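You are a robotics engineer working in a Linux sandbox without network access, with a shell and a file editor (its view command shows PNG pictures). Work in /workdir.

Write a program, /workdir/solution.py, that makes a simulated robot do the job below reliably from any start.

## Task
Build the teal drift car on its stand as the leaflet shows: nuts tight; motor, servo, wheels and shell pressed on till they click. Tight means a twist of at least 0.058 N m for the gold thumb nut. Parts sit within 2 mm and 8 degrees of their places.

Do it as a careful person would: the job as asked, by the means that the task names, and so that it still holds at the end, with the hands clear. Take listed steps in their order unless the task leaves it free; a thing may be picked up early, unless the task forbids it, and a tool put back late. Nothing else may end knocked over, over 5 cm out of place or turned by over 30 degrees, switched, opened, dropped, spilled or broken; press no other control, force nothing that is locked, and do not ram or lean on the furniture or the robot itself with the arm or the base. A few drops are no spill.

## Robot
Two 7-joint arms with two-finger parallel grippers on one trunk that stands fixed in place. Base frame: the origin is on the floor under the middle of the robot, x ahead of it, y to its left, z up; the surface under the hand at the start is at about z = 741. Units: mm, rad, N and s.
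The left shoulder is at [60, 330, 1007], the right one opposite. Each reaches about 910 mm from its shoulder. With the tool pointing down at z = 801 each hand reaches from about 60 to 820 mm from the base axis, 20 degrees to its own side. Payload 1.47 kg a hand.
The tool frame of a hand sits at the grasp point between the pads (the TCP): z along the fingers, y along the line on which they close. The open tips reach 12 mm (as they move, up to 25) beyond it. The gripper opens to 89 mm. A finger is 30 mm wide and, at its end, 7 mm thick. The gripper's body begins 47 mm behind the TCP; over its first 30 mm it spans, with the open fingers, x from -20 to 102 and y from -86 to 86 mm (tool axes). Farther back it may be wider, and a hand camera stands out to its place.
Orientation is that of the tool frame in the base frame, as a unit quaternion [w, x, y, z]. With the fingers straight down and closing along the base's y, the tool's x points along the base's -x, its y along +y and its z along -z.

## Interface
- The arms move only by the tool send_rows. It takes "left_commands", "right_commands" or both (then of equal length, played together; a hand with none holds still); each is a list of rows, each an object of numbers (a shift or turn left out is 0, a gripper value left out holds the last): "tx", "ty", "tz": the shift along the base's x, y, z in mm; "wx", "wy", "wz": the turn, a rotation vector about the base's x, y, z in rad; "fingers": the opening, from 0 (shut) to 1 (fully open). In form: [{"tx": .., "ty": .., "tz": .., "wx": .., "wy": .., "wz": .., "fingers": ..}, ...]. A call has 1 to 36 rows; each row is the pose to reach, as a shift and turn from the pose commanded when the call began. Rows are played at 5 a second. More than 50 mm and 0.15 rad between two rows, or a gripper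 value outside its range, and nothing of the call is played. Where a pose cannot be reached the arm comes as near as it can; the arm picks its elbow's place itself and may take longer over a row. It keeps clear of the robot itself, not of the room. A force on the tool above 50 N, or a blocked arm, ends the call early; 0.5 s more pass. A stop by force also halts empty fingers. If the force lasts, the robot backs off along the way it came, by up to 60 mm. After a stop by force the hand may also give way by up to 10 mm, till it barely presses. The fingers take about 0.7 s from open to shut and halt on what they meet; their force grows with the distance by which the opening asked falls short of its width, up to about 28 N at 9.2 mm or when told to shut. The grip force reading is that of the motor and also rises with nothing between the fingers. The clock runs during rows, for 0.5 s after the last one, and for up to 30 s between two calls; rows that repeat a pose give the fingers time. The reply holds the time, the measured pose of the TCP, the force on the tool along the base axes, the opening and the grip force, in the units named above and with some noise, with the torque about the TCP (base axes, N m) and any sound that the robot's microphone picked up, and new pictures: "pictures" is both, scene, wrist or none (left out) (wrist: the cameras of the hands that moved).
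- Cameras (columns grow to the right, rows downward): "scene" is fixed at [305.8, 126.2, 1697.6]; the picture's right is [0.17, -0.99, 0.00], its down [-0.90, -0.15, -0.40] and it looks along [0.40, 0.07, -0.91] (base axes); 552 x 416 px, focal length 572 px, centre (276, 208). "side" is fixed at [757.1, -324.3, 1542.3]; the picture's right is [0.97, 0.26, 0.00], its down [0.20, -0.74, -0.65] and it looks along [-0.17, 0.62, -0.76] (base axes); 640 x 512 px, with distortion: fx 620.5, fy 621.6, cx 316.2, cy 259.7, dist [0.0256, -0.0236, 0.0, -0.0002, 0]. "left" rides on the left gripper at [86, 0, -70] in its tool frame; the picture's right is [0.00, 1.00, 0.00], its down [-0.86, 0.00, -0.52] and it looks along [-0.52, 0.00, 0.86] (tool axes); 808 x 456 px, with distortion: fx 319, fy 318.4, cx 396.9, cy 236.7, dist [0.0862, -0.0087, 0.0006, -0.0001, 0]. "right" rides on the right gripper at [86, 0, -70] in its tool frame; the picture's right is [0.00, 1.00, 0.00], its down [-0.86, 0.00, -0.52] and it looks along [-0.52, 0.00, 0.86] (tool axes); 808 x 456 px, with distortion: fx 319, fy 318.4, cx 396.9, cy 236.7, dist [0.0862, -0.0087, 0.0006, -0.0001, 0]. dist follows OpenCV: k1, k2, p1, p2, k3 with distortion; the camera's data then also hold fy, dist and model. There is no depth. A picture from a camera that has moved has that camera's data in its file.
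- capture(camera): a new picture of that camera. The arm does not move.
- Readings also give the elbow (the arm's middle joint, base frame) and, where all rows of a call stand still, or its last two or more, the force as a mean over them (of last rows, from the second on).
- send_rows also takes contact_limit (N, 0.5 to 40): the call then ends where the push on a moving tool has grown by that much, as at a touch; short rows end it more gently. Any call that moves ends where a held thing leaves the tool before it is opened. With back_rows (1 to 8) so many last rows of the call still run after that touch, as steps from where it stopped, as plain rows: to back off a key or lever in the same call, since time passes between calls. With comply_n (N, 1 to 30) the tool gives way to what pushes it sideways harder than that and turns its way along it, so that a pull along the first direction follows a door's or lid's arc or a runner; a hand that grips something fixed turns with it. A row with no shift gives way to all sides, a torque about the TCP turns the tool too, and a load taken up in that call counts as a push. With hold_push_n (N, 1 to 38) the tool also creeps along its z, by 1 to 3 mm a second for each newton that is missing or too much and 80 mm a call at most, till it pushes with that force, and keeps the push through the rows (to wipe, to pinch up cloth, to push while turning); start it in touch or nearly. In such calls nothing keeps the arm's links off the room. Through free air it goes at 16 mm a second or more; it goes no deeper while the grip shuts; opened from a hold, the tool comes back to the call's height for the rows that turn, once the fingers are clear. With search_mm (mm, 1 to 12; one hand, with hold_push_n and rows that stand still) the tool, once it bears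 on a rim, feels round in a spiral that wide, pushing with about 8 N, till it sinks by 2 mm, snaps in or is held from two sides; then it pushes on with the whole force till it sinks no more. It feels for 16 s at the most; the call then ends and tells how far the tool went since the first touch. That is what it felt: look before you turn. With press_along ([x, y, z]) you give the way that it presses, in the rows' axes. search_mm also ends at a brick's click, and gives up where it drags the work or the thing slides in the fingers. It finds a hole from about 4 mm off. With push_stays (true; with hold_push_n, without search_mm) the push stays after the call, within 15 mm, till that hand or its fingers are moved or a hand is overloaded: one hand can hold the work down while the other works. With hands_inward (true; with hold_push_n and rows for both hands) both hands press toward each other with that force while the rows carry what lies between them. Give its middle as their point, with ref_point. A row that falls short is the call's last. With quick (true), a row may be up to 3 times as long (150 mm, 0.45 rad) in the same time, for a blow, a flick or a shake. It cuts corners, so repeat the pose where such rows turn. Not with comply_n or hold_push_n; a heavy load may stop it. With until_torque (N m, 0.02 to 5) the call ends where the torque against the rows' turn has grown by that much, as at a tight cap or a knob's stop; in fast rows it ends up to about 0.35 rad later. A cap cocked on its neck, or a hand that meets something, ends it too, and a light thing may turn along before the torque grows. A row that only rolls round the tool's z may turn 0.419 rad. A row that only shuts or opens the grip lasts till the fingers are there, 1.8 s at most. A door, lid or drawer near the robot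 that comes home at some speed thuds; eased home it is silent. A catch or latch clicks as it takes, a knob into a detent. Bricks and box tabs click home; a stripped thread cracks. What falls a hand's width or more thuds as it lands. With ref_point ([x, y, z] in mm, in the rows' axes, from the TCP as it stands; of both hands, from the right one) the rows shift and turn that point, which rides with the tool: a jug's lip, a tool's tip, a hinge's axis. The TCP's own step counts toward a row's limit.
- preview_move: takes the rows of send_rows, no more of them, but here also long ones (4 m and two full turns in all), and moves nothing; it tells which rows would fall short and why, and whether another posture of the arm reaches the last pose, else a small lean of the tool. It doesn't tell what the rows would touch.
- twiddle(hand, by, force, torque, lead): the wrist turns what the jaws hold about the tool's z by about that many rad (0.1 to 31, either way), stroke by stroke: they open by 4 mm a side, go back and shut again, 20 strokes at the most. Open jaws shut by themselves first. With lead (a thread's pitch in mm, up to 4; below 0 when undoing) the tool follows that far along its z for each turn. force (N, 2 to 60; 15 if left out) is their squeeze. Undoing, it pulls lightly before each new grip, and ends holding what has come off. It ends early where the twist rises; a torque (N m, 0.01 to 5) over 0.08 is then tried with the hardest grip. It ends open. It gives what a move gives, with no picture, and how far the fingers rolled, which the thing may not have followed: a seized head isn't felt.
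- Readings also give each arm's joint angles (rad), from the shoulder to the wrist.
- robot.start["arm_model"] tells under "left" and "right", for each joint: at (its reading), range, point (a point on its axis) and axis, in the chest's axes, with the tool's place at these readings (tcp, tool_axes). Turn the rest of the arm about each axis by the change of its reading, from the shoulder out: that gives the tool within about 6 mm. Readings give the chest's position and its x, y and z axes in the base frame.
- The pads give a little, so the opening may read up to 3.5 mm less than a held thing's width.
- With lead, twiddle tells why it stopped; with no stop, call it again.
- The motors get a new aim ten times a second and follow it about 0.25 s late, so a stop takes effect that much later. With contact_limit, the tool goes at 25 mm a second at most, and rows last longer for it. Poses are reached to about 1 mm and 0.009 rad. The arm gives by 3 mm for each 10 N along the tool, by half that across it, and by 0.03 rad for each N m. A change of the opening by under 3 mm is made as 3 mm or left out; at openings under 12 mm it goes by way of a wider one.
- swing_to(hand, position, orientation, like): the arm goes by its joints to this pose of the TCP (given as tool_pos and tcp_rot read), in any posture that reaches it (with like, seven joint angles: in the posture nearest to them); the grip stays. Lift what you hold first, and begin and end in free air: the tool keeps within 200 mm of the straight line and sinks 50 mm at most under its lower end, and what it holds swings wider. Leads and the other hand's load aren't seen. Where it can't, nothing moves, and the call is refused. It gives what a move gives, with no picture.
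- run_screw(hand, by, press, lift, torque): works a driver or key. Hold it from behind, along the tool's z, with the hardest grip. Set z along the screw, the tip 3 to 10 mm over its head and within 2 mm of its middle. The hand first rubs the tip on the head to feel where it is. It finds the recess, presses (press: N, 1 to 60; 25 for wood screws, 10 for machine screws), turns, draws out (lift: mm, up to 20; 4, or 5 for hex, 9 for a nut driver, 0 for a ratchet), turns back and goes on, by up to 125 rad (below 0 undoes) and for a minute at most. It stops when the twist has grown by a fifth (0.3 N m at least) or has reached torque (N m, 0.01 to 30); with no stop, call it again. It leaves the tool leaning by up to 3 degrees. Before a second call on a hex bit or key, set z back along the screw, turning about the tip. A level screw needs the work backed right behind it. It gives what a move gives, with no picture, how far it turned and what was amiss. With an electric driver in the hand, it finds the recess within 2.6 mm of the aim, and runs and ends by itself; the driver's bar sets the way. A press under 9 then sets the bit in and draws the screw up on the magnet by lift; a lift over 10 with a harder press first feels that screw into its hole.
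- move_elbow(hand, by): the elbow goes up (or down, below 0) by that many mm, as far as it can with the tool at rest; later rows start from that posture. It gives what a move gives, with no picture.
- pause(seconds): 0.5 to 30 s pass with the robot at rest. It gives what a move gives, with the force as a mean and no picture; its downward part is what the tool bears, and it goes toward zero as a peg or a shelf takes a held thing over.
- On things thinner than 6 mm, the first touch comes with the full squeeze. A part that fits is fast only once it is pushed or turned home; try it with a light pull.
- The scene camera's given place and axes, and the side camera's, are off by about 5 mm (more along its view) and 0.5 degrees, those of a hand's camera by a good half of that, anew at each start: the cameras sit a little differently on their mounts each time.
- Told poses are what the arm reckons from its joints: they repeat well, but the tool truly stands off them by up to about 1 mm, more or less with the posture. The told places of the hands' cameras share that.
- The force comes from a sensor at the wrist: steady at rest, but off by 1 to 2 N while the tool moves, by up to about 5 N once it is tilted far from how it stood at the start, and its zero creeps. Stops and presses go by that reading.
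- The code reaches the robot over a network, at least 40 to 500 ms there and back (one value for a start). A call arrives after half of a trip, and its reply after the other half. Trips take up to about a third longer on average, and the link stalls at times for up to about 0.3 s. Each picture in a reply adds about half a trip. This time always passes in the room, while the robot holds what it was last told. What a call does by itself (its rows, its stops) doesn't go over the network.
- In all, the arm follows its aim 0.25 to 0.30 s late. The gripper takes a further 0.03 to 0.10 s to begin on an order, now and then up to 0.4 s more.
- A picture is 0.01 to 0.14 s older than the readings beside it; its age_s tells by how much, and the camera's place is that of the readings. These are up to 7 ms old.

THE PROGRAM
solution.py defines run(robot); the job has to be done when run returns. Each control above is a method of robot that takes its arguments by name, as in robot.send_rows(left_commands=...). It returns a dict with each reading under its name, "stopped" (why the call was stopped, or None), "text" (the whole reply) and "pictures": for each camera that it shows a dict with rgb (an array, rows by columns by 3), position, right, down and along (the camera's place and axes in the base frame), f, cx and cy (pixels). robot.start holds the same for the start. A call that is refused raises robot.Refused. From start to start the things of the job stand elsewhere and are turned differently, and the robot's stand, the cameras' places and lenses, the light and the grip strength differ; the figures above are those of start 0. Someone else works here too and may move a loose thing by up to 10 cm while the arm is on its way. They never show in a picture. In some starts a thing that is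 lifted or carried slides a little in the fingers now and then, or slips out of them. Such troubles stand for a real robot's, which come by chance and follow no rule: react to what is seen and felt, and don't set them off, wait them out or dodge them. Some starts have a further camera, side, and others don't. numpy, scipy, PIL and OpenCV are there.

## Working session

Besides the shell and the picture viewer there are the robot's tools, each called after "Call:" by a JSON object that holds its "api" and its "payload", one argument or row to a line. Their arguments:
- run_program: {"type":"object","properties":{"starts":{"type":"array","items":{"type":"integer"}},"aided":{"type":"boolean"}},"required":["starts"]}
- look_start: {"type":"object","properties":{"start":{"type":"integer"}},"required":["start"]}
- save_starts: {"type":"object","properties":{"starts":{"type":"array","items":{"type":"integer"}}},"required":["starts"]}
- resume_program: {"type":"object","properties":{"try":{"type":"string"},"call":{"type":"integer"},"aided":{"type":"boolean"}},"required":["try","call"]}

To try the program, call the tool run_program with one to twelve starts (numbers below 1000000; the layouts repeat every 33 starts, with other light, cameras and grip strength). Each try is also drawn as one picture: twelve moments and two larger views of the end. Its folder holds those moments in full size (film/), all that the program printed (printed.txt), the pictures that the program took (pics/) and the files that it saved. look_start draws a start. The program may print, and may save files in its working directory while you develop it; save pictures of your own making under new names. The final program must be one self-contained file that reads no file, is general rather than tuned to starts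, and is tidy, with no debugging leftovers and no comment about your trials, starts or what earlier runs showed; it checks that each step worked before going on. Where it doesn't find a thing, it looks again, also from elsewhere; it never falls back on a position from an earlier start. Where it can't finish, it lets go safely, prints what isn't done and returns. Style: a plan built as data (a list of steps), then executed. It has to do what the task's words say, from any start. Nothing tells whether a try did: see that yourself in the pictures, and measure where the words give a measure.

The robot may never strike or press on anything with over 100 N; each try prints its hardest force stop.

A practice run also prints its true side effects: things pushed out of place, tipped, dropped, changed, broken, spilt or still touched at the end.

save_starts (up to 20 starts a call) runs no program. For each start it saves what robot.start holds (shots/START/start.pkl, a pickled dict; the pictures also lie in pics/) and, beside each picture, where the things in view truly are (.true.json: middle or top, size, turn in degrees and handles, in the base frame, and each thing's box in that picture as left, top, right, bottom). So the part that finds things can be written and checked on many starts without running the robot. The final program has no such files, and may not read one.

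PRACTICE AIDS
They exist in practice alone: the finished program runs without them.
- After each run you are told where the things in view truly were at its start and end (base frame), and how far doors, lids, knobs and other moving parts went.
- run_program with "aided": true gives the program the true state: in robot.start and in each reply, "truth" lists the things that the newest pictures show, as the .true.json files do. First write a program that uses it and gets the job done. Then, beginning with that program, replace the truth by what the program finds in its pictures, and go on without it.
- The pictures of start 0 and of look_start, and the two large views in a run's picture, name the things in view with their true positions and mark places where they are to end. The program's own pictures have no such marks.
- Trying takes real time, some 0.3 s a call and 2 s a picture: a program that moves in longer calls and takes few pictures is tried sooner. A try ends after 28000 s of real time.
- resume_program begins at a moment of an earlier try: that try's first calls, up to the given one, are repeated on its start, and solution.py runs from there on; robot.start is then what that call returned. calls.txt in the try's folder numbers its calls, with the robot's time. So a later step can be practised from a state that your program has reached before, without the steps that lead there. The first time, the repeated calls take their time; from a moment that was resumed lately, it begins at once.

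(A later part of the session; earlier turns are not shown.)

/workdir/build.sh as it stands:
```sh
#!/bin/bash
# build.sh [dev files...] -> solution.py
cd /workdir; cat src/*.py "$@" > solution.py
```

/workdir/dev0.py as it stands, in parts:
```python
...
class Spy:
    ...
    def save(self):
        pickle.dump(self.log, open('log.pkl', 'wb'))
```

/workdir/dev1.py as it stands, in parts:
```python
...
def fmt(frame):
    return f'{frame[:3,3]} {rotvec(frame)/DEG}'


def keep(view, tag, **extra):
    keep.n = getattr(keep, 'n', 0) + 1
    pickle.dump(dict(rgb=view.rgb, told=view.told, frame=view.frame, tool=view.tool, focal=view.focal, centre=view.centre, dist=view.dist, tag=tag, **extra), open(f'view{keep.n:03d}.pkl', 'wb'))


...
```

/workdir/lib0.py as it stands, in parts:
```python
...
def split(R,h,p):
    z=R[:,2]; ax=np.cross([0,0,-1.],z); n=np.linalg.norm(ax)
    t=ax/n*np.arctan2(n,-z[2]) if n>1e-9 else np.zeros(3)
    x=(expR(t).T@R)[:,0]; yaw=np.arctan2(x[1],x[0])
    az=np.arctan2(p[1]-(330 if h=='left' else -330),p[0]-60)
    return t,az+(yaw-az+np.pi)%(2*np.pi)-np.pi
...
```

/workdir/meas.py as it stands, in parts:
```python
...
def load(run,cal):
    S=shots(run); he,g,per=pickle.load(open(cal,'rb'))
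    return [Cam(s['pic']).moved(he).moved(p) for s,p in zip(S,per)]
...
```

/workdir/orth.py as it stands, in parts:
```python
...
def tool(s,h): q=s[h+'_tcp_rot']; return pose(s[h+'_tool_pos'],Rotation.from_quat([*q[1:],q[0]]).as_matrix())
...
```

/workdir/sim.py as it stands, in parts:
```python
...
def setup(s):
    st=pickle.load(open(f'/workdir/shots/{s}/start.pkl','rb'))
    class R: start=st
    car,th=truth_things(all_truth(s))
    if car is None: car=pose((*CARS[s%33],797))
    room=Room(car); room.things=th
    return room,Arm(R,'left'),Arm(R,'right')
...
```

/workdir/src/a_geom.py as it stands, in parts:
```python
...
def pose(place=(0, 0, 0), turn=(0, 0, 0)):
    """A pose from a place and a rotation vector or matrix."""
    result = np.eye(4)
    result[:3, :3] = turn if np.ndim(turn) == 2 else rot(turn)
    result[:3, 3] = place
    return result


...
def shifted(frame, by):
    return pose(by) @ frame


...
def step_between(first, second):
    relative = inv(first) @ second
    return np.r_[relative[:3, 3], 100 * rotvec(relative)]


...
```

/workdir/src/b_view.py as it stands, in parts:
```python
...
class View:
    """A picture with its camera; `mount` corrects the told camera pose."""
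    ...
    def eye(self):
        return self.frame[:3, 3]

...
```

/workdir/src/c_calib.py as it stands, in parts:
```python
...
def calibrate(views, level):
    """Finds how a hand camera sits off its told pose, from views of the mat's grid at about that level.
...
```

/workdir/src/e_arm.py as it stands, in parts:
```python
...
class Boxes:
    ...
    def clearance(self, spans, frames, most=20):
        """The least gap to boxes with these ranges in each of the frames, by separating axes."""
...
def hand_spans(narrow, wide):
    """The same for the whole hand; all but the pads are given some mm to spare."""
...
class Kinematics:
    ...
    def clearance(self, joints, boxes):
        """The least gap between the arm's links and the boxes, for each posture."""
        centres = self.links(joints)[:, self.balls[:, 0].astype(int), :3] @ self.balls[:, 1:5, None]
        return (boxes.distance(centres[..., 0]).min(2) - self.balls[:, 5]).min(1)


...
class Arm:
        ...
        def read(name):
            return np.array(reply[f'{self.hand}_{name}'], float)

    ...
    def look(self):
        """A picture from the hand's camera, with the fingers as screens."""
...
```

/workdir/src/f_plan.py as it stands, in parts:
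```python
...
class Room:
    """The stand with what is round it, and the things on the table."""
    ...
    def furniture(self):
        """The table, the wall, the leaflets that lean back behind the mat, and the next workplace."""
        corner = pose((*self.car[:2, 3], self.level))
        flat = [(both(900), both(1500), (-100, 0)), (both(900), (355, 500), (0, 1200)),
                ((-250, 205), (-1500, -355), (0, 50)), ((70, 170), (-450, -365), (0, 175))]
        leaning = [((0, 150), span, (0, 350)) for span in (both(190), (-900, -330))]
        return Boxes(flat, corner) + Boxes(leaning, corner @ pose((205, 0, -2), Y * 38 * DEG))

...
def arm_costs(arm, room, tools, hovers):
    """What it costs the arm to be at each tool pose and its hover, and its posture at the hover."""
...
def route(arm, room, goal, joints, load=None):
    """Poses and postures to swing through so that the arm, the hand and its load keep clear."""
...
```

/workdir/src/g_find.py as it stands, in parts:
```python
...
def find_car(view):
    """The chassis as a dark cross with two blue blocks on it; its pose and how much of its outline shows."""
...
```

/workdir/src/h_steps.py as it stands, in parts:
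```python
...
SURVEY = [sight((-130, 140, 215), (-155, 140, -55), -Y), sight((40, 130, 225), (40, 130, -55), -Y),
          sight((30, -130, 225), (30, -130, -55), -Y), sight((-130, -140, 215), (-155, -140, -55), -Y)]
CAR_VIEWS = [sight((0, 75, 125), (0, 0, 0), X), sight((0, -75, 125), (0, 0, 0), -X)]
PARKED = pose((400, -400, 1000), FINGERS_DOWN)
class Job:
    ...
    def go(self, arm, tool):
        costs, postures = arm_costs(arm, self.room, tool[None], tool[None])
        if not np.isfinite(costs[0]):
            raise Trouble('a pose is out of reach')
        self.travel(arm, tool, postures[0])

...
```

```bash
cd /workdir && cat src/g_find.py src/h_steps.py dev0.py dev1.py exp.py dv.py sim.py L.py
```

```text
# ---------------------------------------------------------------- finding things

def sampled(image, pixels):
    pixels = pixels.astype(np.float32)
    return cv2.remap(image, pixels[..., 0], pixels[..., 1], cv2.INTER_LINEAR)


def find_car(view):
    """The chassis as a dark cross with two blue blocks on it; its pose and how much of its outline shows."""
    def grid(xs, ys, z):
        return [(x, y, z) for x in xs for y in ys]

    blocks = grid((-50, -41, 42, 50), (-6, 0, 6), 14.9)
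    plate = grid((-68, -58, -32, -8, 12, 34, 62), (-10, 10), FLOOR) + grid((-8, 12), (-19, 19), FLOOR)
    beside = grid((-80, 80), (-10, 10), 0) + grid((-62, 66), (-25, 25), 0)
    places = np.array(grid(range(540, 820, 3), range(20, 330, 3), TABLE_LEVEL + Room.STAND_HEIGHT), float)
    scores = sum(sign * sampled(view.match(colour), view.project(places[:, None] + points)).mean(1)
                 for sign, colour, points in ((2, 'azure', blocks), (1, 'black', plate), (-1, 'black', beside)))
    return fit_edges([view], CHASSIS.shape, pose(places[scores.argmax()]), (4, 4, 1, 0.5, 0.5, 3), reaches=(3, 2, 1.5))


# ---------------------------------------------------------------- the steps

def sight(eye, target, right):
    """The tool's pose that puts its camera at the eye, looking at the target."""
    along = unit(np.subtract(target, eye))
    right = unit(right - along * (right @ along))
    return pose(eye, np.array([right, np.cross(along, right), along]).T) @ inv(CAMERA)


SURVEY = [sight((-130, 140, 215), (-155, 140, -55), -Y), sight((40, 130, 225), (40, 130, -55), -Y),
          sight((30, -130, 225), (30, -130, -55), -Y), sight((-130, -140, 215), (-155, -140, -55), -Y)]
CAR_VIEWS = [sight((0, 75, 125), (0, 0, 0), X), sight((0, -75, 125), (0, 0, 0), -X)]
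PARKED = pose((400, -400, 1000), FINGERS_DOWN)


class Job:
    def __init__(self, robot):
        self.robot, self.room = robot, None
        self.left, self.right = Arm(robot, 'left'), Arm(robot, 'right')

    def travel(self, arm, goal, joints):
        for frame, posture in route(arm, self.room, goal, joints, arm.load):
            if not arm.swing(frame, posture):
                raise Trouble(f'the arm was stopped: {arm.stopped}')

    def go(self, arm, tool):
        costs, postures = arm_costs(arm, self.room, tool[None], tool[None])
        if not np.isfinite(costs[0]):
            raise Trouble('a pose is out of reach')
        self.travel(arm, tool, postures[0])

    def screens(self, view, without=None):
        """What may stand between the camera and the thing looked at."""
        screens = [] if without is CHASSIS else [(CHASSIS.shape, self.room.car)]
        for thing in self.room.things:
            if thing is not without and thing.held is not None:
                screens.append((thing.kind.shape, view.tool @ thing.held))
            elif thing is not without and (thing.fitted or without is not CHASSIS):
                screens.append((thing.kind.shape, thing.frame))
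        return screens

    def survey(self):
        self.go(self.right, PARKED)
        views = []
        for tool in SURVEY + CAR_VIEWS:
            self.go(self.left, shifted(tool, self.room.car[:3, 3]))
            views.append(self.left.look())
        self.left.mount, level, count = calibrate(views, self.room.level)
        self.left.calibrated = True
        for view in views:
            view.frame = view.told @ self.left.mount
        car = shifted(self.room.car, Z * (level - self.room.level))
        car, _ = fit_edges(views, CHASSIS.shape, car, (3, 3, 1, 0.5, 0.5, 2))
        self.room.car, share = fit_edges(views[-2:], CHASSIS.shape, car, (1, 1, 1, 0.5, 0.5, 1), reaches=(2, 1.5, 1.2))
        self.room.level = level
        return views

    def refit_car(self, view, spread=(0.5, 0.5, 0.3, 0.2, 0.2, 0.3)):
        return fit_edges([view], CHASSIS.shape, self.room.car, spread, self.screens(view, CHASSIS), (3, 2, 1.5))

    def refit_lying(self, thing, view, far=3):
        spin = 0 if thing.kind.spins > 2 else 3 * far
        edge = -np.ptp(thing.kind.shape.corners, axis=0).max() / 2 < self.room.mat_margin(thing.middle) < 3
        spread = freedoms(thing.frame, (far, far, 1, 4, 4, spin) if edge else (far, far, 0.2, 0.3, 0.3, spin))
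        return fit_edges([view], thing.kind.shape, thing.frame, spread, self.screens(view, thing),
                         (2.5 * far, 1.5 * far, 3, 2, 1.5))

    def refit_held(self, thing, view, spread):
        frame, share = fit_edges([view], thing.kind.shape, view.tool @ thing.held, freedoms(thing.held, spread))
        return inv(view.tool) @ frame, share


# ---- development layer
import pickle, time, os, sys, traceback
np.set_printoptions(precision=2, suppress=True, linewidth=220)


class Spy:
    def __init__(self, robot):
        self.real, self.log, self.count, self.truth = robot, [], 0, robot.start.get('truth')
        self.start, self.Refused = robot.start, robot.Refused
        self.known = {}

    def __getattr__(self, name):
        def call(**kw):
            reply = getattr(self.real, name)(**kw)
            self.count += 1
            self.log.append((name, kw, {k: v for k, v in reply.items() if k != 'pictures'}))
            if reply.get('truth'):
                self.truth = reply['truth']
            for k, v in reply.items():
                if 'sound' in k or 'heard' in k or 'micro' in k:
                    print('   SOUND', self.count, k, v)
            self.last = reply
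            return reply
        return call

    def save(self):
        pickle.dump(self.log, open('log.pkl', 'wb'))


def truth_things(T):
    K={'controller':CONTROLLER,'battery':BATTERY,'bumper':BUMPER,'deck':DECK,'motor':MOTOR,'servo':SERVO,'nut':NUT,'rack':RACK,'kit wheel':WHEEL,'shell':SHELL}
    out=[];car=None
    for t in T:
        c=np.array(t['centre'],float); yaw=t['yaw']*DEG; z=t['foot_top_z'][0]
        if 'chassis' in t['name']: car=pose((c[0],c[1],z)); continue
        k=next((v for n,v in K.items() if n in t['name']),None)
        if k is None or k is RACK or 'start' in t['name'] or 'rest' in t['name']: continue
        if k in (DECK,SHELL,RACK): yaw+=np.pi/2
        f=pose((c[0],c[1],z),Z*yaw)
        if k is MOTOR: f=f@pose((-2.2,0,0))
        if k is WHEEL: f=pose(c,rot(Z*yaw)@rot(-X*np.pi/2))
        out.append(Thing(k,f))
        if k is DECK: out.append(Thing(REST,shifted(f,-11.05*Z)))
    for sg in (1,-1):
        w=[t for t in out if t.kind is WHEEL and t.frame[1,2]*sg>0]
        if len(w)==2: out.append(Thing(RACK,pose((w[0].frame[:3,3]+w[1].frame[:3,3])/2-16*Z,Z*heading(w[0].frame[:3,0]))))
    return car,out


def true_room(s):
    import glob, json
    T=[]
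    for f in glob.glob(f'/workdir/shots/{s%33}/pics/*.true.json'):
        for t in json.load(open(f))['things']:
            if not any(u['centre']==t['centre'] for u in T): T.append(t)
    CARS={9:(655,125),17:(655,125),18:(655,175),21:(655,125),22:(655,125),24:(655,125),27:(655,125),31:(655,175)}
    car,th=truth_things(T)
    if car is None: car=pose((*CARS[s%33],797))
    room=Room(car); room.things=th
    return room


def start_number():
    return int(os.getcwd().split('start')[-1].split('_')[0])


def fmt(frame):
    return f'{frame[:3,3]} {rotvec(frame)/DEG}'


def keep(view, tag, **extra):
    keep.n = getattr(keep, 'n', 0) + 1
    pickle.dump(dict(rgb=view.rgb, told=view.told, frame=view.frame, tool=view.tool, focal=view.focal, centre=view.centre, dist=view.dist, tag=tag, **extra), open(f'view{keep.n:03d}.pkl', 'wb'))


def state(job):
    kinds = {k.name: k for k in globals().values() if isinstance(k, Kind)}
    th = job.room.things
    return dict(car=job.room.car, level=job.room.level, things=[(t.kind.name, t.frame, t.held, t.fitted) for t in th],
                arms={a.hand: dict(mount=a.mount, calibrated=a.calibrated, bias=a.bias, aim=a.aim, opening=a.opening, zero=a.zero, load=th.index(a.load) if a.load else None) for a in (job.left, job.right)},
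                model=job.robot.start['arm_model'], count=job.robot.count)


def checkpoint(job, tag):
    print('CHECKPOINT', tag, 'call', job.robot.count)
    pickle.dump(state(job), open(f'state_{tag}.pkl', 'wb'))


def restore(robot, path):
    st = pickle.load(open(path, 'rb'))
    robot.start = dict(robot.start, arm_model=st['model']); robot.count = st['count']
    robot.start['chest position'] = [0, 0, 1007]
    job = Job(robot)
    kinds = {k.name: k for k in globals().values() if isinstance(k, Kind)}
    job.room = Room(st['car']); job.room.level = st['level']
    job.room.things = [Thing(kinds[n], f, held=h, fitted=ft) for n, f, h, ft in st['things']]
    for a in (job.left, job.right):
        d = st['arms'][a.hand]
        for k, v in d.items(): setattr(a, k, v)
        a.load = None if d['load'] is None else job.room.things[d['load']]
        a.note(robot.start)
    return job


def spot(x,y=0,z=FLOOR,yaw=-90): return pose((x,y,z),Z*yaw*DEG)
SEATS=[Seat(MOTOR,spot(62.47),3.5),Seat(SERVO,spot(-32.07),3.5),Seat(CONTROLLER,spot(12.9),3.5),Seat(BATTERY,spot(-5.6),3.5),Seat(BUMPER,spot(-67.55),11),
 Seat(DECK,spot(np.mean(STUDS),0,SHOULDER,0),10,offsets=(0,),short=6)]+[Seat(NUT,spot(x,0,15.2),8.2,pitches=(0,),offsets=(0,)) for x in STUDS]+\
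 [Seat(WHEEL,pose((x,s*26,AXLE_Z),-s*X*np.pi/2),6,s*Y,tuple(range(-130,131,10)),(0,-4,4,-8,8,-10,10)) for s in (1,-1) for x in AXLES]+[Seat(SHELL,spot(-.6,0,9.5,0),8,offsets=(0,-8,8))]


def dev_take(job, thing, st, squeeze=10):
    arm = st.arm
    arm.grip(st.opening)
    job.travel(arm, st.path[-1], st.joints)
    thing.frame = st.frame
    v = arm.look(); f, share = job.refit_lying(thing, v)
    print(' hover fit', step_between(thing.frame, f), share); thing.frame = f; keep(v, 'hover', kind=thing.kind.name, at=f)
    path = thing.frame @ inv(st.frame) @ st.path
    arm.move(path[2], path[1])
    v = arm.look(); f, share = job.refit_lying(thing, v, 1)
    print(' near fit', step_between(thing.frame, f), share); thing.frame = f; keep(v, 'near', kind=thing.kind.name, at=f)
    path = thing.frame @ inv(st.frame) @ st.path
    arm.tare()
    arm.move(path[0], speed=20, contact_limit=4)
    print(' down', arm.stopped, step_between(path[0], arm.tool), arm.force)
    arm.grip(st.grip.width - squeeze)
    print(' closed', arm.width, 'of', st.grip.width, job.robot.last[arm.hand + '_grip_force'], arm.force)
    v = arm.look(); f, share = job.refit_lying(thing, v, 2)
    print(' gripped fit', step_between(thing.frame, f), share); thing.frame = f; keep(v, 'gripped', kind=thing.kind.name, at=f)
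    thing.held, arm.load = inv(v.tool) @ f, thing
    print(' held vs plan', step_between(np.eye(4), thing.held @ st.grasp), fmt(thing.held))
    arm.move(*path[1:], speed=60)
    v = arm.look(); h, share = job.refit_held(thing, v, (1, 0.3, 1, 0.5, 2, 0.5))
    print(' lifted fit', step_between(np.eye(4), h @ inv(thing.held)), h[:3,3]-thing.held[:3,3], share, arm.width); keep(v, 'lifted', kind=thing.kind.name, at=v.tool @ h)


def dev_hover(job, arm, thing, seat, grasp, width):
    st = seat_stances(arm, job.room, thing, seat, grasp[None], np.zeros(1), width)[0]
    local = inv(job.room.car) @ st.frame
    local[:3, 3] -= seat.out * seat.short
    job.travel(arm, st.path[-1], st.joints)
    way = seat.way(job.room.car)
    car = job.room.car
    for k in (1, 1):
        v = arm.look(); h, share = job.refit_held(thing, v, (1, 0.3, 1, 0.5, 2, 0.5))
        car, cs = job.refit_car(v)
        print(' seat held', h[:3,3]-thing.held[:3,3], step_between(thing.held, h)[3:], share, 'car', step_between(job.room.car, car), cs); keep(v, 'seat', kind=thing.kind.name, at=v.tool @ h, car=car)
        goal = car @ local @ inv(thing.held)
        arm.move(shifted(goal, way[k]), speed=40)
    return car, local, goal


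def dev_press(job, thing, seat, point, most=32):
    arm = job.left
    arm.grip(0)
    tip = tip_depth(0)
    poses = np.array([pose(np.array(point) + Z * (tip - 0.5), rot(Z * yaw * DEG) @ FINGERS_DOWN) @ pose((off, 0, 0)) for yaw in range(0, 360, 15) for off in (0, -3, 3, -6, 6)])
    st = stances(arm, job.room, thing, thing.frame[None], poses, np.tile([0, .2, .2, .5, .5], 24), hand_spans(0, 0), np.array([5, 12, 25])[:, None] * Z)[0]
    print(' press stance', fmt(st.grasp), st.cost)
    job.travel(arm, st.path[-1], st.joints)
    arm.look()
    arm.move(st.path[1]); arm.tare()
    arm.move(shifted(st.path[0], -Z), speed=8, contact_limit=3)
    base = arm.tool
    def show(tag): print('  ', tag, 'tip off', arm.tool[:3, 3] - st.path[0][:3, 3] - 0.5 * Z, 'F', arm.force, 'aim', arm.aim[:3, 3] - arm.tool[:3, 3], rotvec(arm.tool @ inv(base)) * 100, arm.stopped and 'stop')
    show('touch')
    for push in [3] + list(range(8, most + 1, 4)) + [3]:
        arm.lean(-Z * push, base); show(f'push {push}')
    arm.move(base, st.path[-1], speed=30)


def dev_result(job, thing):
    v = job.left.look(); f, share = fit_edges([v], thing.kind.shape, thing.frame, (1, 1, 1, 2, 2, 2), job.screens(v, thing))
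    car, cs = job.refit_car(v)
    print(' result', fmt(inv(car) @ f), share, cs); keep(v, 'result', kind=thing.kind.name, at=f, car=car)


def dev_seat(job, seat, pushes=(3, 6), thing=None, release=True):
    arm = job.left
    thing = thing or next(t for t in job.room.things if t.kind is seat.kind and not t.fitted and (seat.kind is not WHEEL or t.frame[1, 2] * seat.out[1] > 0))
    print('==', thing.kind.name)
    P, C = fitting_grasps(arm, job.room, thing, seat)
    st = take_stances(arm, job.room, thing, seat.kind.grips[0], P, C)[0]
    dev_take(job, thing, st)
    car, local, goal = dev_hover(job, arm, thing, seat, st.grasp, st.grip.width)
    checkpoint(job, f'over{SEATS.index(seat)}')
    def show(tag):
        print('  ', tag, 'part off seat', (inv(car) @ arm.tool @ thing.held)[:3, 3] - local[:3, 3], 'F', arm.force, 'w', arm.width, arm.stopped and 'stop')
    arm.tare(); show('over')
    arm.move(shifted(goal, seat.out * (seat.short or -2)), speed=8, contact_limit=3); show('touch')
    for push in pushes:
        arm.lean(-seat.out * push, goal); show(f'push {push}')
    v = arm.look(); keep(v, 'pressed', kind=thing.kind.name, at=v.tool @ thing.held, car=car)
    if pushes: arm.lean(0 * Z, goal); show('eased')
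    if release:
        arm.grip(st.grip.width + 5)
        thing.frame, thing.held, thing.fitted, arm.load = job.room.car @ local, None, True, None
        arm.move(shifted(arm.aim, Z * 35), speed=40)
        dev_result(job, thing)
    return thing


SEATS = [type('S', (Seat,), {'__eq__': lambda a, b: a is b})(**s.__dict__) for s in SEATS]

OVERVIEW = sight((620, 170, 1120), (640, 170, 742), -Y)

def run(robot):
    robot = Spy(robot)
    try:
        job = Job(robot); job.room = Room(pose((655, 125, 797)))
        job.go(job.right, PARKED)
        job.go(job.left, OVERVIEW)
        v = job.left.look(); keep(v, 'overview')
        car, share = find_car(v)
        print('car', fmt(car), share)
        job.room = Room(pose((*car[:2, 3], 797)))
        views = []
        for tool in SURVEY + CAR_VIEWS:
            job.go(job.left, shifted(tool, job.room.car[:3, 3]))
            views.append(job.left.look())
        mount, level, count = calibrate(views, job.room.level)
        for v in views:
            v.frame = v.told @ mount; keep(v, 'survey', level=level, car=job.room.car, width=job.left.width)
        print('mount', step_between(np.eye(4), mount), level, count, robot.count, job.left.text[:15])
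    except Exception:
        traceback.print_exc(file=sys.stdout)
    robot.save()
exec(open('L.py').read())
KINDS={k.name:k for k in list(globals().values()) if isinstance(k,Kind)}
def rdir(run): return _g.glob(f'/workdir/runs/{run:03d}_*')[0] if isinstance(run,int) else run
def loadv(f):
    d=pickle.load(open(f,'rb')); v=View.__new__(View); v.__dict__.update(d); v.size=np.array(v.rgb.shape[1::-1]); v.cache={}; v.screens=[]; v.file=f; return v
def kept(run): return [loadv(f) for f in sorted(_g.glob(rdir(run)+'/view*.pkl'))]
def over(v,items,sc=3,pad=14,g=0.7,around=None,dots=True):
    L=[]
    for sh,T in items:
        idx,o=sh.seen_edges(apply(inv(T),v.eye)); P=apply(T,sh.points[idx]); m=v.shows(P); L.append((v.project(P)[m],o[m]))
    px=L[0][0] if around is None else v.project(around)
    if len(px)==0: return np.zeros((10,10,3),np.uint8)
    lo=np.maximum(px.min(0)-pad,0).astype(int); hi=np.minimum(px.max(0)+pad,v.size).astype(int)
    im=cv2.resize(gam(v.rgb[lo[1]:hi[1],lo[0]:hi[0],::-1],g),None,fx=sc,fy=sc,interpolation=cv2.INTER_CUBIC)
    for k,(px,oo) in enumerate(L if dots else []):
        for p,o in zip(px,oo): cv2.circle(im,tuple((((p-lo+.5)*sc-.5)*16).astype(int)),10,((0,255,0) if o else (0,255,255)) if k==0 else (255,0,255),-1,cv2.LINE_AA,4)
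    return im
def sheet(V,cols=4,sc=3,pad=14,out='v/m.png',car=False,dots=True):
    mont([over(v,[(KINDS[v.kind].shape,v.at)]+([(CHASSIS.shape,v.car)] if car and hasattr(v,'car') else []),sc,pad,dots=dots) for v in V],cols,out,labels=[v.file[-7:-4]+' '+v.tag for v in V])
def log(run): return pickle.load(open(rdir(run)+'/log.pkl','rb'))
exec(open('L.py').read())
import json
def truth_things(T):
    K={'controller':CONTROLLER,'battery':BATTERY,'bumper':BUMPER,'deck':DECK,'motor':MOTOR,'servo':SERVO,'nut':NUT,'rack':RACK,'kit wheel':WHEEL,'shell':SHELL}
    out=[];car=None
    for t in T:
        c=np.array(t['centre'],float); yaw=t['yaw']*DEG; z=t['foot_top_z'][0]
        if 'chassis' in t['name']: car=pose((c[0],c[1],z)); continue
        k=next((v for n,v in K.items() if n in t['name']),None)
        if k is None or k is RACK or 'start' in t['name'] or 'rest' in t['name']: continue
        if k in (DECK,SHELL,RACK): yaw+=np.pi/2
        f=pose((c[0],c[1],z),Z*yaw)
        if k is MOTOR: f=f@pose((-2.2,0,0))
        if k is WHEEL: f=pose(c,rot(Z*yaw)@rot(-X*np.pi/2))
        out.append(Thing(k,f))
        if k is DECK: out.append(Thing(REST,shifted(f,-11.05*Z)))
    for sg in (1,-1):
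        w=[t for t in out if t.kind is WHEEL and t.frame[1,2]*sg>0]
        if len(w)==2: out.append(Thing(RACK,pose((w[0].frame[:3,3]+w[1].frame[:3,3])/2-16*Z,Z*heading(w[0].frame[:3,0]))))
    return car,out
def all_truth(s):
    T=[]
    for f in _g.glob(f'/workdir/shots/{s}/pics/*.true.json'):
        for t in json.load(open(f))['things']:
            if not any(u['centre']==t['centre'] for u in T): T.append(t)
    return T
CARS={9:(655,125),17:(655,125),18:(655,175),21:(655,125),22:(655,125),24:(655,125),27:(655,125),31:(655,175)}
def setup(s):
    st=pickle.load(open(f'/workdir/shots/{s}/start.pkl','rb'))
    class R: start=st
    car,th=truth_things(all_truth(s))
    if car is None: car=pose((*CARS[s%33],797))
    room=Room(car); room.things=th
    return room,Arm(R,'left'),Arm(R,'right')
def spot(x,y=0,z=FLOOR,yaw=-90): return pose((x,y,z),Z*yaw*DEG)
SEATS=[Seat(MOTOR,spot(62.47),3.5),Seat(SERVO,spot(-32.07),3.5),Seat(CONTROLLER,spot(12.9),3.5),Seat(BATTERY,spot(-5.6),3.5),Seat(BUMPER,spot(-67.55),11),
 Seat(DECK,spot(np.mean(STUDS),0,SHOULDER,0),10,offsets=(0,),short=1.2)]+[Seat(NUT,spot(x,0,15.2),8.2,pitches=(0,),offsets=(0,)) for x in STUDS]+\
 [Seat(WHEEL,pose((x,s*26,AXLE_Z),-s*X*np.pi/2),6,s*Y,tuple(range(-130,131,10)),(0,-4,4,-8,8,-10,10)) for s in (1,-1) for x in AXLES]+[Seat(SHELL,spot(-.6,0,9.5,0),8,offsets=(0,-8,8))]
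def describe(arm,take,thing,seat,room):
    g=take.grasp; grip=take.grip; loc=(grip.face.mean(0)-g[:3,3])@g[:3,:3]
    st=seat_stances(arm,room,thing,seat,g[None],np.zeros(1),grip.width)[0]
    til=lambda T:np.degrees(np.arccos(-T[2,2]))
    return f"cost {take.cost:.1f} off {-loc[0]:.0f} depth {tip_depth(grip.width)-loc[2]:.1f} open {take.opening-grip.width:.0f} | pick tilt {til(take.path[0]):.0f} q3 {take.joints[2]:.1f} | seat tilt {til(st.path[0]):.0f} cam {heading(st.path[0][:3,0])/DEG:.0f} c {st.cost:.1f} q4 {st.joints[3]:.2f}"
if __name__=='__main__':
  for s in map(int,sys.argv[1:]):
    room,L,Rr=setup(s); print('start',s,room.car[:3,3])
    for seat in SEATS:
        t0=time.time(); c=[t for t in room.things if t.kind is seat.kind and not t.fitted]
        if seat.kind is WHEEL: c=[t for t in c if t.frame[1,2]*seat.out[1]>0]
        if not c: print('  missing',seat.kind.name); continue
        th=c[0]; P,C=fitting_grasps(L,room,th,seat)
        tk=take_stances(L,room,th,seat.kind.grips[0],P,C) if len(P) else []
        print(' ',seat.kind.name[:7].ljust(7),th.frame[:2,3].round(),len(P),f'{C[0]:.1f}' if len(P) else '',describe(L,tk[0],th,seat,room) if tk else 'NONE',f'{time.time()-t0:.1f}s')
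        if not tk or tk[0].cost>C[0]+2.5:
            t0=time.time(); L.calibrated=True; pr=relocations([L,Rr],room,th,np.eye(3)) if th.kind is not WHEEL else []
            if pr:
                a,b=pr[0]; print('       relocate',a.arm.hand,'grip',a.grip.axis,f'cost {a.cost:.1f} tilt {np.degrees(np.arccos(-a.path[0][2,2])):.0f} q3 {a.joints[2]:.1f} to',b.frame[:3,3].round(),f'{b.cost:.1f} {time.time()-t0:.1f}s')
            else: print('       NO RELOCATION',f'{time.time()-t0:.1f}s')
        th.frame=room.car@seat.frame; th.fitted=True
import glob as _g, time, pickle, sys
for _f in sorted(_g.glob('/workdir/src/*.py')): exec(compile(open(_f).read(),_f,'exec'))
from util import shots, bgr, gam, mont
np.set_printoptions(precision=2,suppress=True,linewidth=200)
```

```bash
cd /workdir && cat > t.py <<'EOF'
exec(open('sim.py').read().split("if __name__")[0])
for s in range(33):
    st=pickle.load(open(f'/workdir/shots/{s}/start.pkl','rb'))
    room,L,R=setup(s); room.things=[]
    out=[]
    for arm,goals in ((R,[PARKED]),(L,[shifted(t,room.car[:3,3]) for t in SURVEY+CAR_VIEWS])):
        for g in goals:
            c,p=arm_costs(arm,room,g[None],g[None])
            if not np.isfinite(c[0]): out.append('unreach'); continue
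            try:
                r=route(arm,room,g,p[0]); out.append(len(r))
            except Trouble as e:
                out.append('X')
            arm.tool,arm.joints=g,p[0]
    room,L,R=setup(s)
    print(s,room.car[:2,3],out,L.tool[:3,3],L.joints,L.model.clearance(L.joints[None],room.furniture()).round(),room.furniture().clearance(hand_spans(88,88),L.tool[None],100).round(), R.tool[:3,3], list(st['pictures']))
EOF
python3 t.py; nproc; free -g
```

```text
0 [656. 175.] [1, 2, 1, 1, 1, 1, 1] [ 478.8  378.5 1074.1] [-1.92 -1.07  1.02  1.85  0.91  1.88  2.25] [110.] [55.] [ 462.5  -12.9 1036.5] ['scene', 'right', 'left', 'side']
1 [655. 125.] [1, 1, 1, 1, 1, 1, 1] [ 396.   239.5 1072.2] [ 0.22 -0.44  0.03  2.17  0.02  1.42 -2.89] [-5.] [100.] [ 373.  -117.8 1079.4] ['scene', 'right', 'left', 'side']
2 [655. 175.] [1, 1, 1, 1, 1, 1, 1] [ 420.1  429.7 1032.1] [-0.68 -0.38  0.35  2.21  0.13  1.3   2.75] [32.] [4.] [ 386.6  -62.9 1071.8] ['scene', 'right', 'left', 'side']
3 [655. 125.] [1, 1, 1, 1, 1, 1, 1] [ 448.   261.2 1039.5] [ 0.29 -0.29 -0.1   2.13 -0.03  1.3  -2.94] [-1.] [100.] [ 452.5  -97.7 1041.4] ['scene', 'right', 'left', 'side']
4 [655. 125.] [1, 1, 1, 1, 1, 1, 1] [ 411.   212.9 1042.9] [ 0.34 -0.37 -0.01  2.19 -0.01  1.32 -2.81] [-14.] [100.] [ 376.  -109.5 1113.4] ['scene', 'right', 'left', 'side']
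5 [706. 175.] [1, 1, 1, 1, 1, 1, 1] [ 455.4  374.9 1035. ] [-0.41 -0.28  0.26  2.13  0.07  1.29  2.96] [70.] [59.] [ 519.5  -70.6 1135.5] ['scene', 'right', 'left', 'side']
6 [655. 125.] [1, 1, 1, 1, 1, 1, 1] [ 405.5  221.9 1051.4] [ 0.32 -0.4  -0.02  2.19 -0.01  1.35 -2.83] [-15.] [100.] [ 454.4  -85.7 1034.2] ['scene', 'right', 'left', 'side']
7 [655. 125.] [1, 1, 1, 1, 1, 1, 1] [ 403.5  348.9 1083.5] [-1.09 -0.68  0.72  2.12  0.43  1.57  2.65] [61.] [35.] [ 379.1  -97.3 1105.7] ['scene', 'right', 'left', 'side']
8 [656. 125.] [1, 1, 1, 1, 1, 1, 1] [ 407.8  217.9 1032.3] [ 0.29 -0.38  0.01  2.23  0.01  1.29 -2.84] [-10.] [100.] [ 367.1 -136.1 1115.7] ['scene', 'right', 'left', 'side']
9 [655. 125.] [1, 1, 1, 1, 1, 1, 1] [ 415.3  203.7 1104.4] [ 0.36 -0.33 -0.02  1.98 -0.01  1.49 -2.79] [-11.] [100.] [ 435.7 -154.3 1054.9] ['scene', 'right', 'left', 'side']
10 [655. 125.] [1, 1, 1, 1, 1, 1, 1] [ 381.3  262.5 1079.8] [ 0.14 -0.51  0.05  2.19  0.02  1.46 -2.96] [3.] [100.] [ 374.7 -113.9 1098.8] ['scene', 'right', 'left', 'side']
11 [655. 125.] [1, 1, 1, 1, 1, 1, 1] [ 401.2  230.5 1120.1] [ 0.3  -0.4  -0.01  1.99 -0.    1.55 -2.85] [-12.] [100.] [ 377.8 -102.5 1088.1] ['scene', 'right', 'left', 'side']
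12 [705. 225.] [1, 1, 1, 1, 1, 1, 1] [ 414.5  345.1 1078.4] [ 0.91 -0.59 -0.69  2.11 -0.37  1.51 -2.82] [-28.] [100.] [ 381.4  -90.7 1095.9] ['scene', 'right', 'left', 'side']
13 [655. 125.] [1, 1, 1, 1, 1, 1, 1] [ 410.1  214.3 1039.3] [ 0.33 -0.37 -0.01  2.2  -0.    1.31 -2.82] [-13.] [100.] [ 375.3 -114.2 1140.8] ['scene', 'right', 'left', 'side']
14 [655. 125.] [1, 1, 1, 1, 1, 1, 1] [ 402.2  228.9 1044.6] [ 0.29 -0.41 -0.    2.22 -0.    1.33 -2.85] [-13.] [100.] [ 383.8  -73.6 1095.4] ['scene', 'right', 'left', 'side']
15 [656. 125.] [1, 1, 1, 1, 1, 1, 1] [ 429.7  246.8 1054.2] [ 0.32 -0.34 -0.08  2.13 -0.03  1.35 -2.89] [-10.] [100.] [ 372.6 -121.7 1107.3] ['scene', 'right', 'left', 'side']
16 [656. 175.] [1, 1, 1, 1, 1, 1, 1] [ 347.   349.4 1114.7] [-0.84 -0.74  0.47  2.15  0.31  1.67  2.69] [95.] [85.] [ 463.2   -8.6 1050.9] ['scene', 'right', 'left', 'side']
17 [655. 125.] [1, 1, 1, 1, 1, 1, 1] [ 419.2  195.5 1100. ] [ 0.44 -0.32 -0.07  1.98 -0.02  1.48 -2.76] [-17.] [100.] [ 463.9 -158.6 1057.7] ['scene', 'right', 'left', 'side']
18 [655. 175.] [1, 1, 1, 1, 1, 1, 1] [ 399.6  354.  1131.5] [-0.86 -0.55  0.55  1.98  0.27  1.64  2.78] [96.] [80.] [ 388.1  -51.7 1126. ] ['scene', 'right', 'left', 'side']
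19 [655. 125.] [1, 1, 1, 1, 1, 1, 1] [ 400.4  231.9 1110.8] [ 0.29 -0.41 -0.01  2.03 -0.    1.52 -2.86] [-13.] [100.] [ 371.2 -125.1 1098.8] ['scene', 'right', 'left', 'side']
20 [656. 125.] [1, 1, 1, 1, 1, 1, 1] [ 392.6  361.7 1097. ] [-1.   -0.64  0.62  2.1   0.35  1.58  2.67] [54.] [22.] [ 462.1  -23.  1096.7] ['scene', 'right', 'left', 'side']
21 [655. 125.] [1, 1, 1, 1, 1, 1, 1] [ 408.1  217.9 1078.9] [ 0.35 -0.38 -0.03  2.1  -0.01  1.43 -2.82] [-16.] [100.] [ 441.9 -139.6 1034.1] ['scene', 'right', 'left', 'side']
22 [655. 125.] [1, 1, 1, 1, 1, 1, 1] [ 408.1  218.4 1126.8] [ 0.34 -0.36 -0.02  1.94 -0.01  1.56 -2.82] [-13.] [100.] [ 440.2 -141.2 1054. ] ['scene', 'right', 'left', 'side']
23 [655. 125.] [1, 1, 1, 1, 1, 1, 1] [ 387.3  254.5 1098. ] [ 0.21 -0.47  0.01  2.12  0.    1.5  -2.92] [-7.] [100.] [ 376.1 -109.9 1094.3] ['scene', 'right', 'left', 'side']
24 [655. 125.] [1, 1, 1, 1, 1, 1, 1] [ 436.5  308.6 1133.4] [-1.07 -0.53  0.8   1.87  0.38  1.66  2.83] [59.] [75.] [ 445.5 -123.7 1054.6] ['scene', 'right', 'left', 'side']
25 [706. 225.] [1, 1, 1, 1, 1, 1, 1] [ 476.   336.8 1060.2] [-1.03 -0.35  0.85  1.99  0.27  1.39  2.89] [156.] [100.] [ 383.2  -82.4 1124.3] ['scene', 'right', 'left', 'side']
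26 [656. 125.] [1, 1, 1, 1, 1, 1, 1] [ 468.5  330.6 1118.6] [-1.12 -0.4   0.88  1.83  0.31  1.57  2.86] [62.] [53.] [ 385.2  -72.  1097.1] ['scene', 'right', 'left', 'side']
27 [655. 125.] [1, 1, 1, 1, 1, 1, 1] [ 387.7  251.9 1059.9] [ 0.21 -0.48  0.02  2.23  0.01  1.4  -2.92] [-8.] [100.] [ 441.6 -138.9 1056.2] ['scene', 'right', 'left', 'side']
28 [656. 125.] [1, 1, 1, 1, 1, 1, 1] [ 394.9  241.3 1133.8] [ 0.28 -0.42 -0.02  1.97 -0.01  1.59 -2.88] [-12.] [100.] [ 382.7  -82.5 1069.6] ['scene', 'right', 'left', 'side']
29 [655. 125.] [1, 1, 1, 1, 1, 1, 1] [ 399.4  234.7 1078.5] [ 0.28 -0.43 -0.01  2.13 -0.    1.44 -2.86] [-13.] [100.] [ 379.2 -100.  1119.2] ['scene', 'right', 'left', 'side']
30 [656. 125.] [1, 1, 1, 1, 1, 1, 1] [ 440.1  302.2 1034.8] [-1.17 -0.68  0.94  2.15  0.54  1.46  2.72] [66.] [82.] [ 442.9 -134.4 1049.2] ['scene', 'right', 'left', 'side']
31 [655. 175.] [1, 1, 1, 1, 1, 1, 1] [ 335.1  202.4 1130. ] [ 0.65 -0.57 -0.14  2.08 -0.08  1.62 -2.62] [-33.] [100.] [ 377.7 -102.9 1101.5] ['scene', 'right', 'left', 'side']
32 [655. 125.] [1, 1, 1, 1, 1, 1, 1] [ 484.   342.1 1072.6] [-1.41 -0.53  1.08  1.91  0.46  1.5   2.71] [78.] [42.] [ 387.7  -53.4 1094.4] ['scene', 'right', 'left', 'side']
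2
               total        used        free      shared  buff/cache   available
Mem:               3           0           3           0           0           3
Swap:              0           0           0
```

```bash
cd /workdir && cat > exp.py <<'EOF'

def run(robot):
    robot = Spy(robot)
    try:
        job = Job(robot)
        car, share = find_car(View(robot.start['pictures']['scene']))
        print('car', fmt(car), share)
        job.room = Room(pose((*car[:2, 3], 797)))
        job.go(job.right, PARKED)
        views = []
        for tool in SURVEY + CAR_VIEWS:
            job.go(job.left, shifted(tool, job.room.car[:3, 3]))
            views.append(job.left.look())
        mount, level, count = calibrate(views, job.room.level)
        for v in views:
            v.frame = v.told @ mount; keep(v, 'survey', level=level, car=job.room.car, width=job.left.width)
        print('mount', step_between(np.eye(4), mount), level, count, robot.count, job.left.text[:15])
    except Exception:
        traceback.print_exc(file=sys.stdout)
    robot.save()
EOF
./build.sh dev0.py dev1.py exp.py
```

```text
(no output)
```

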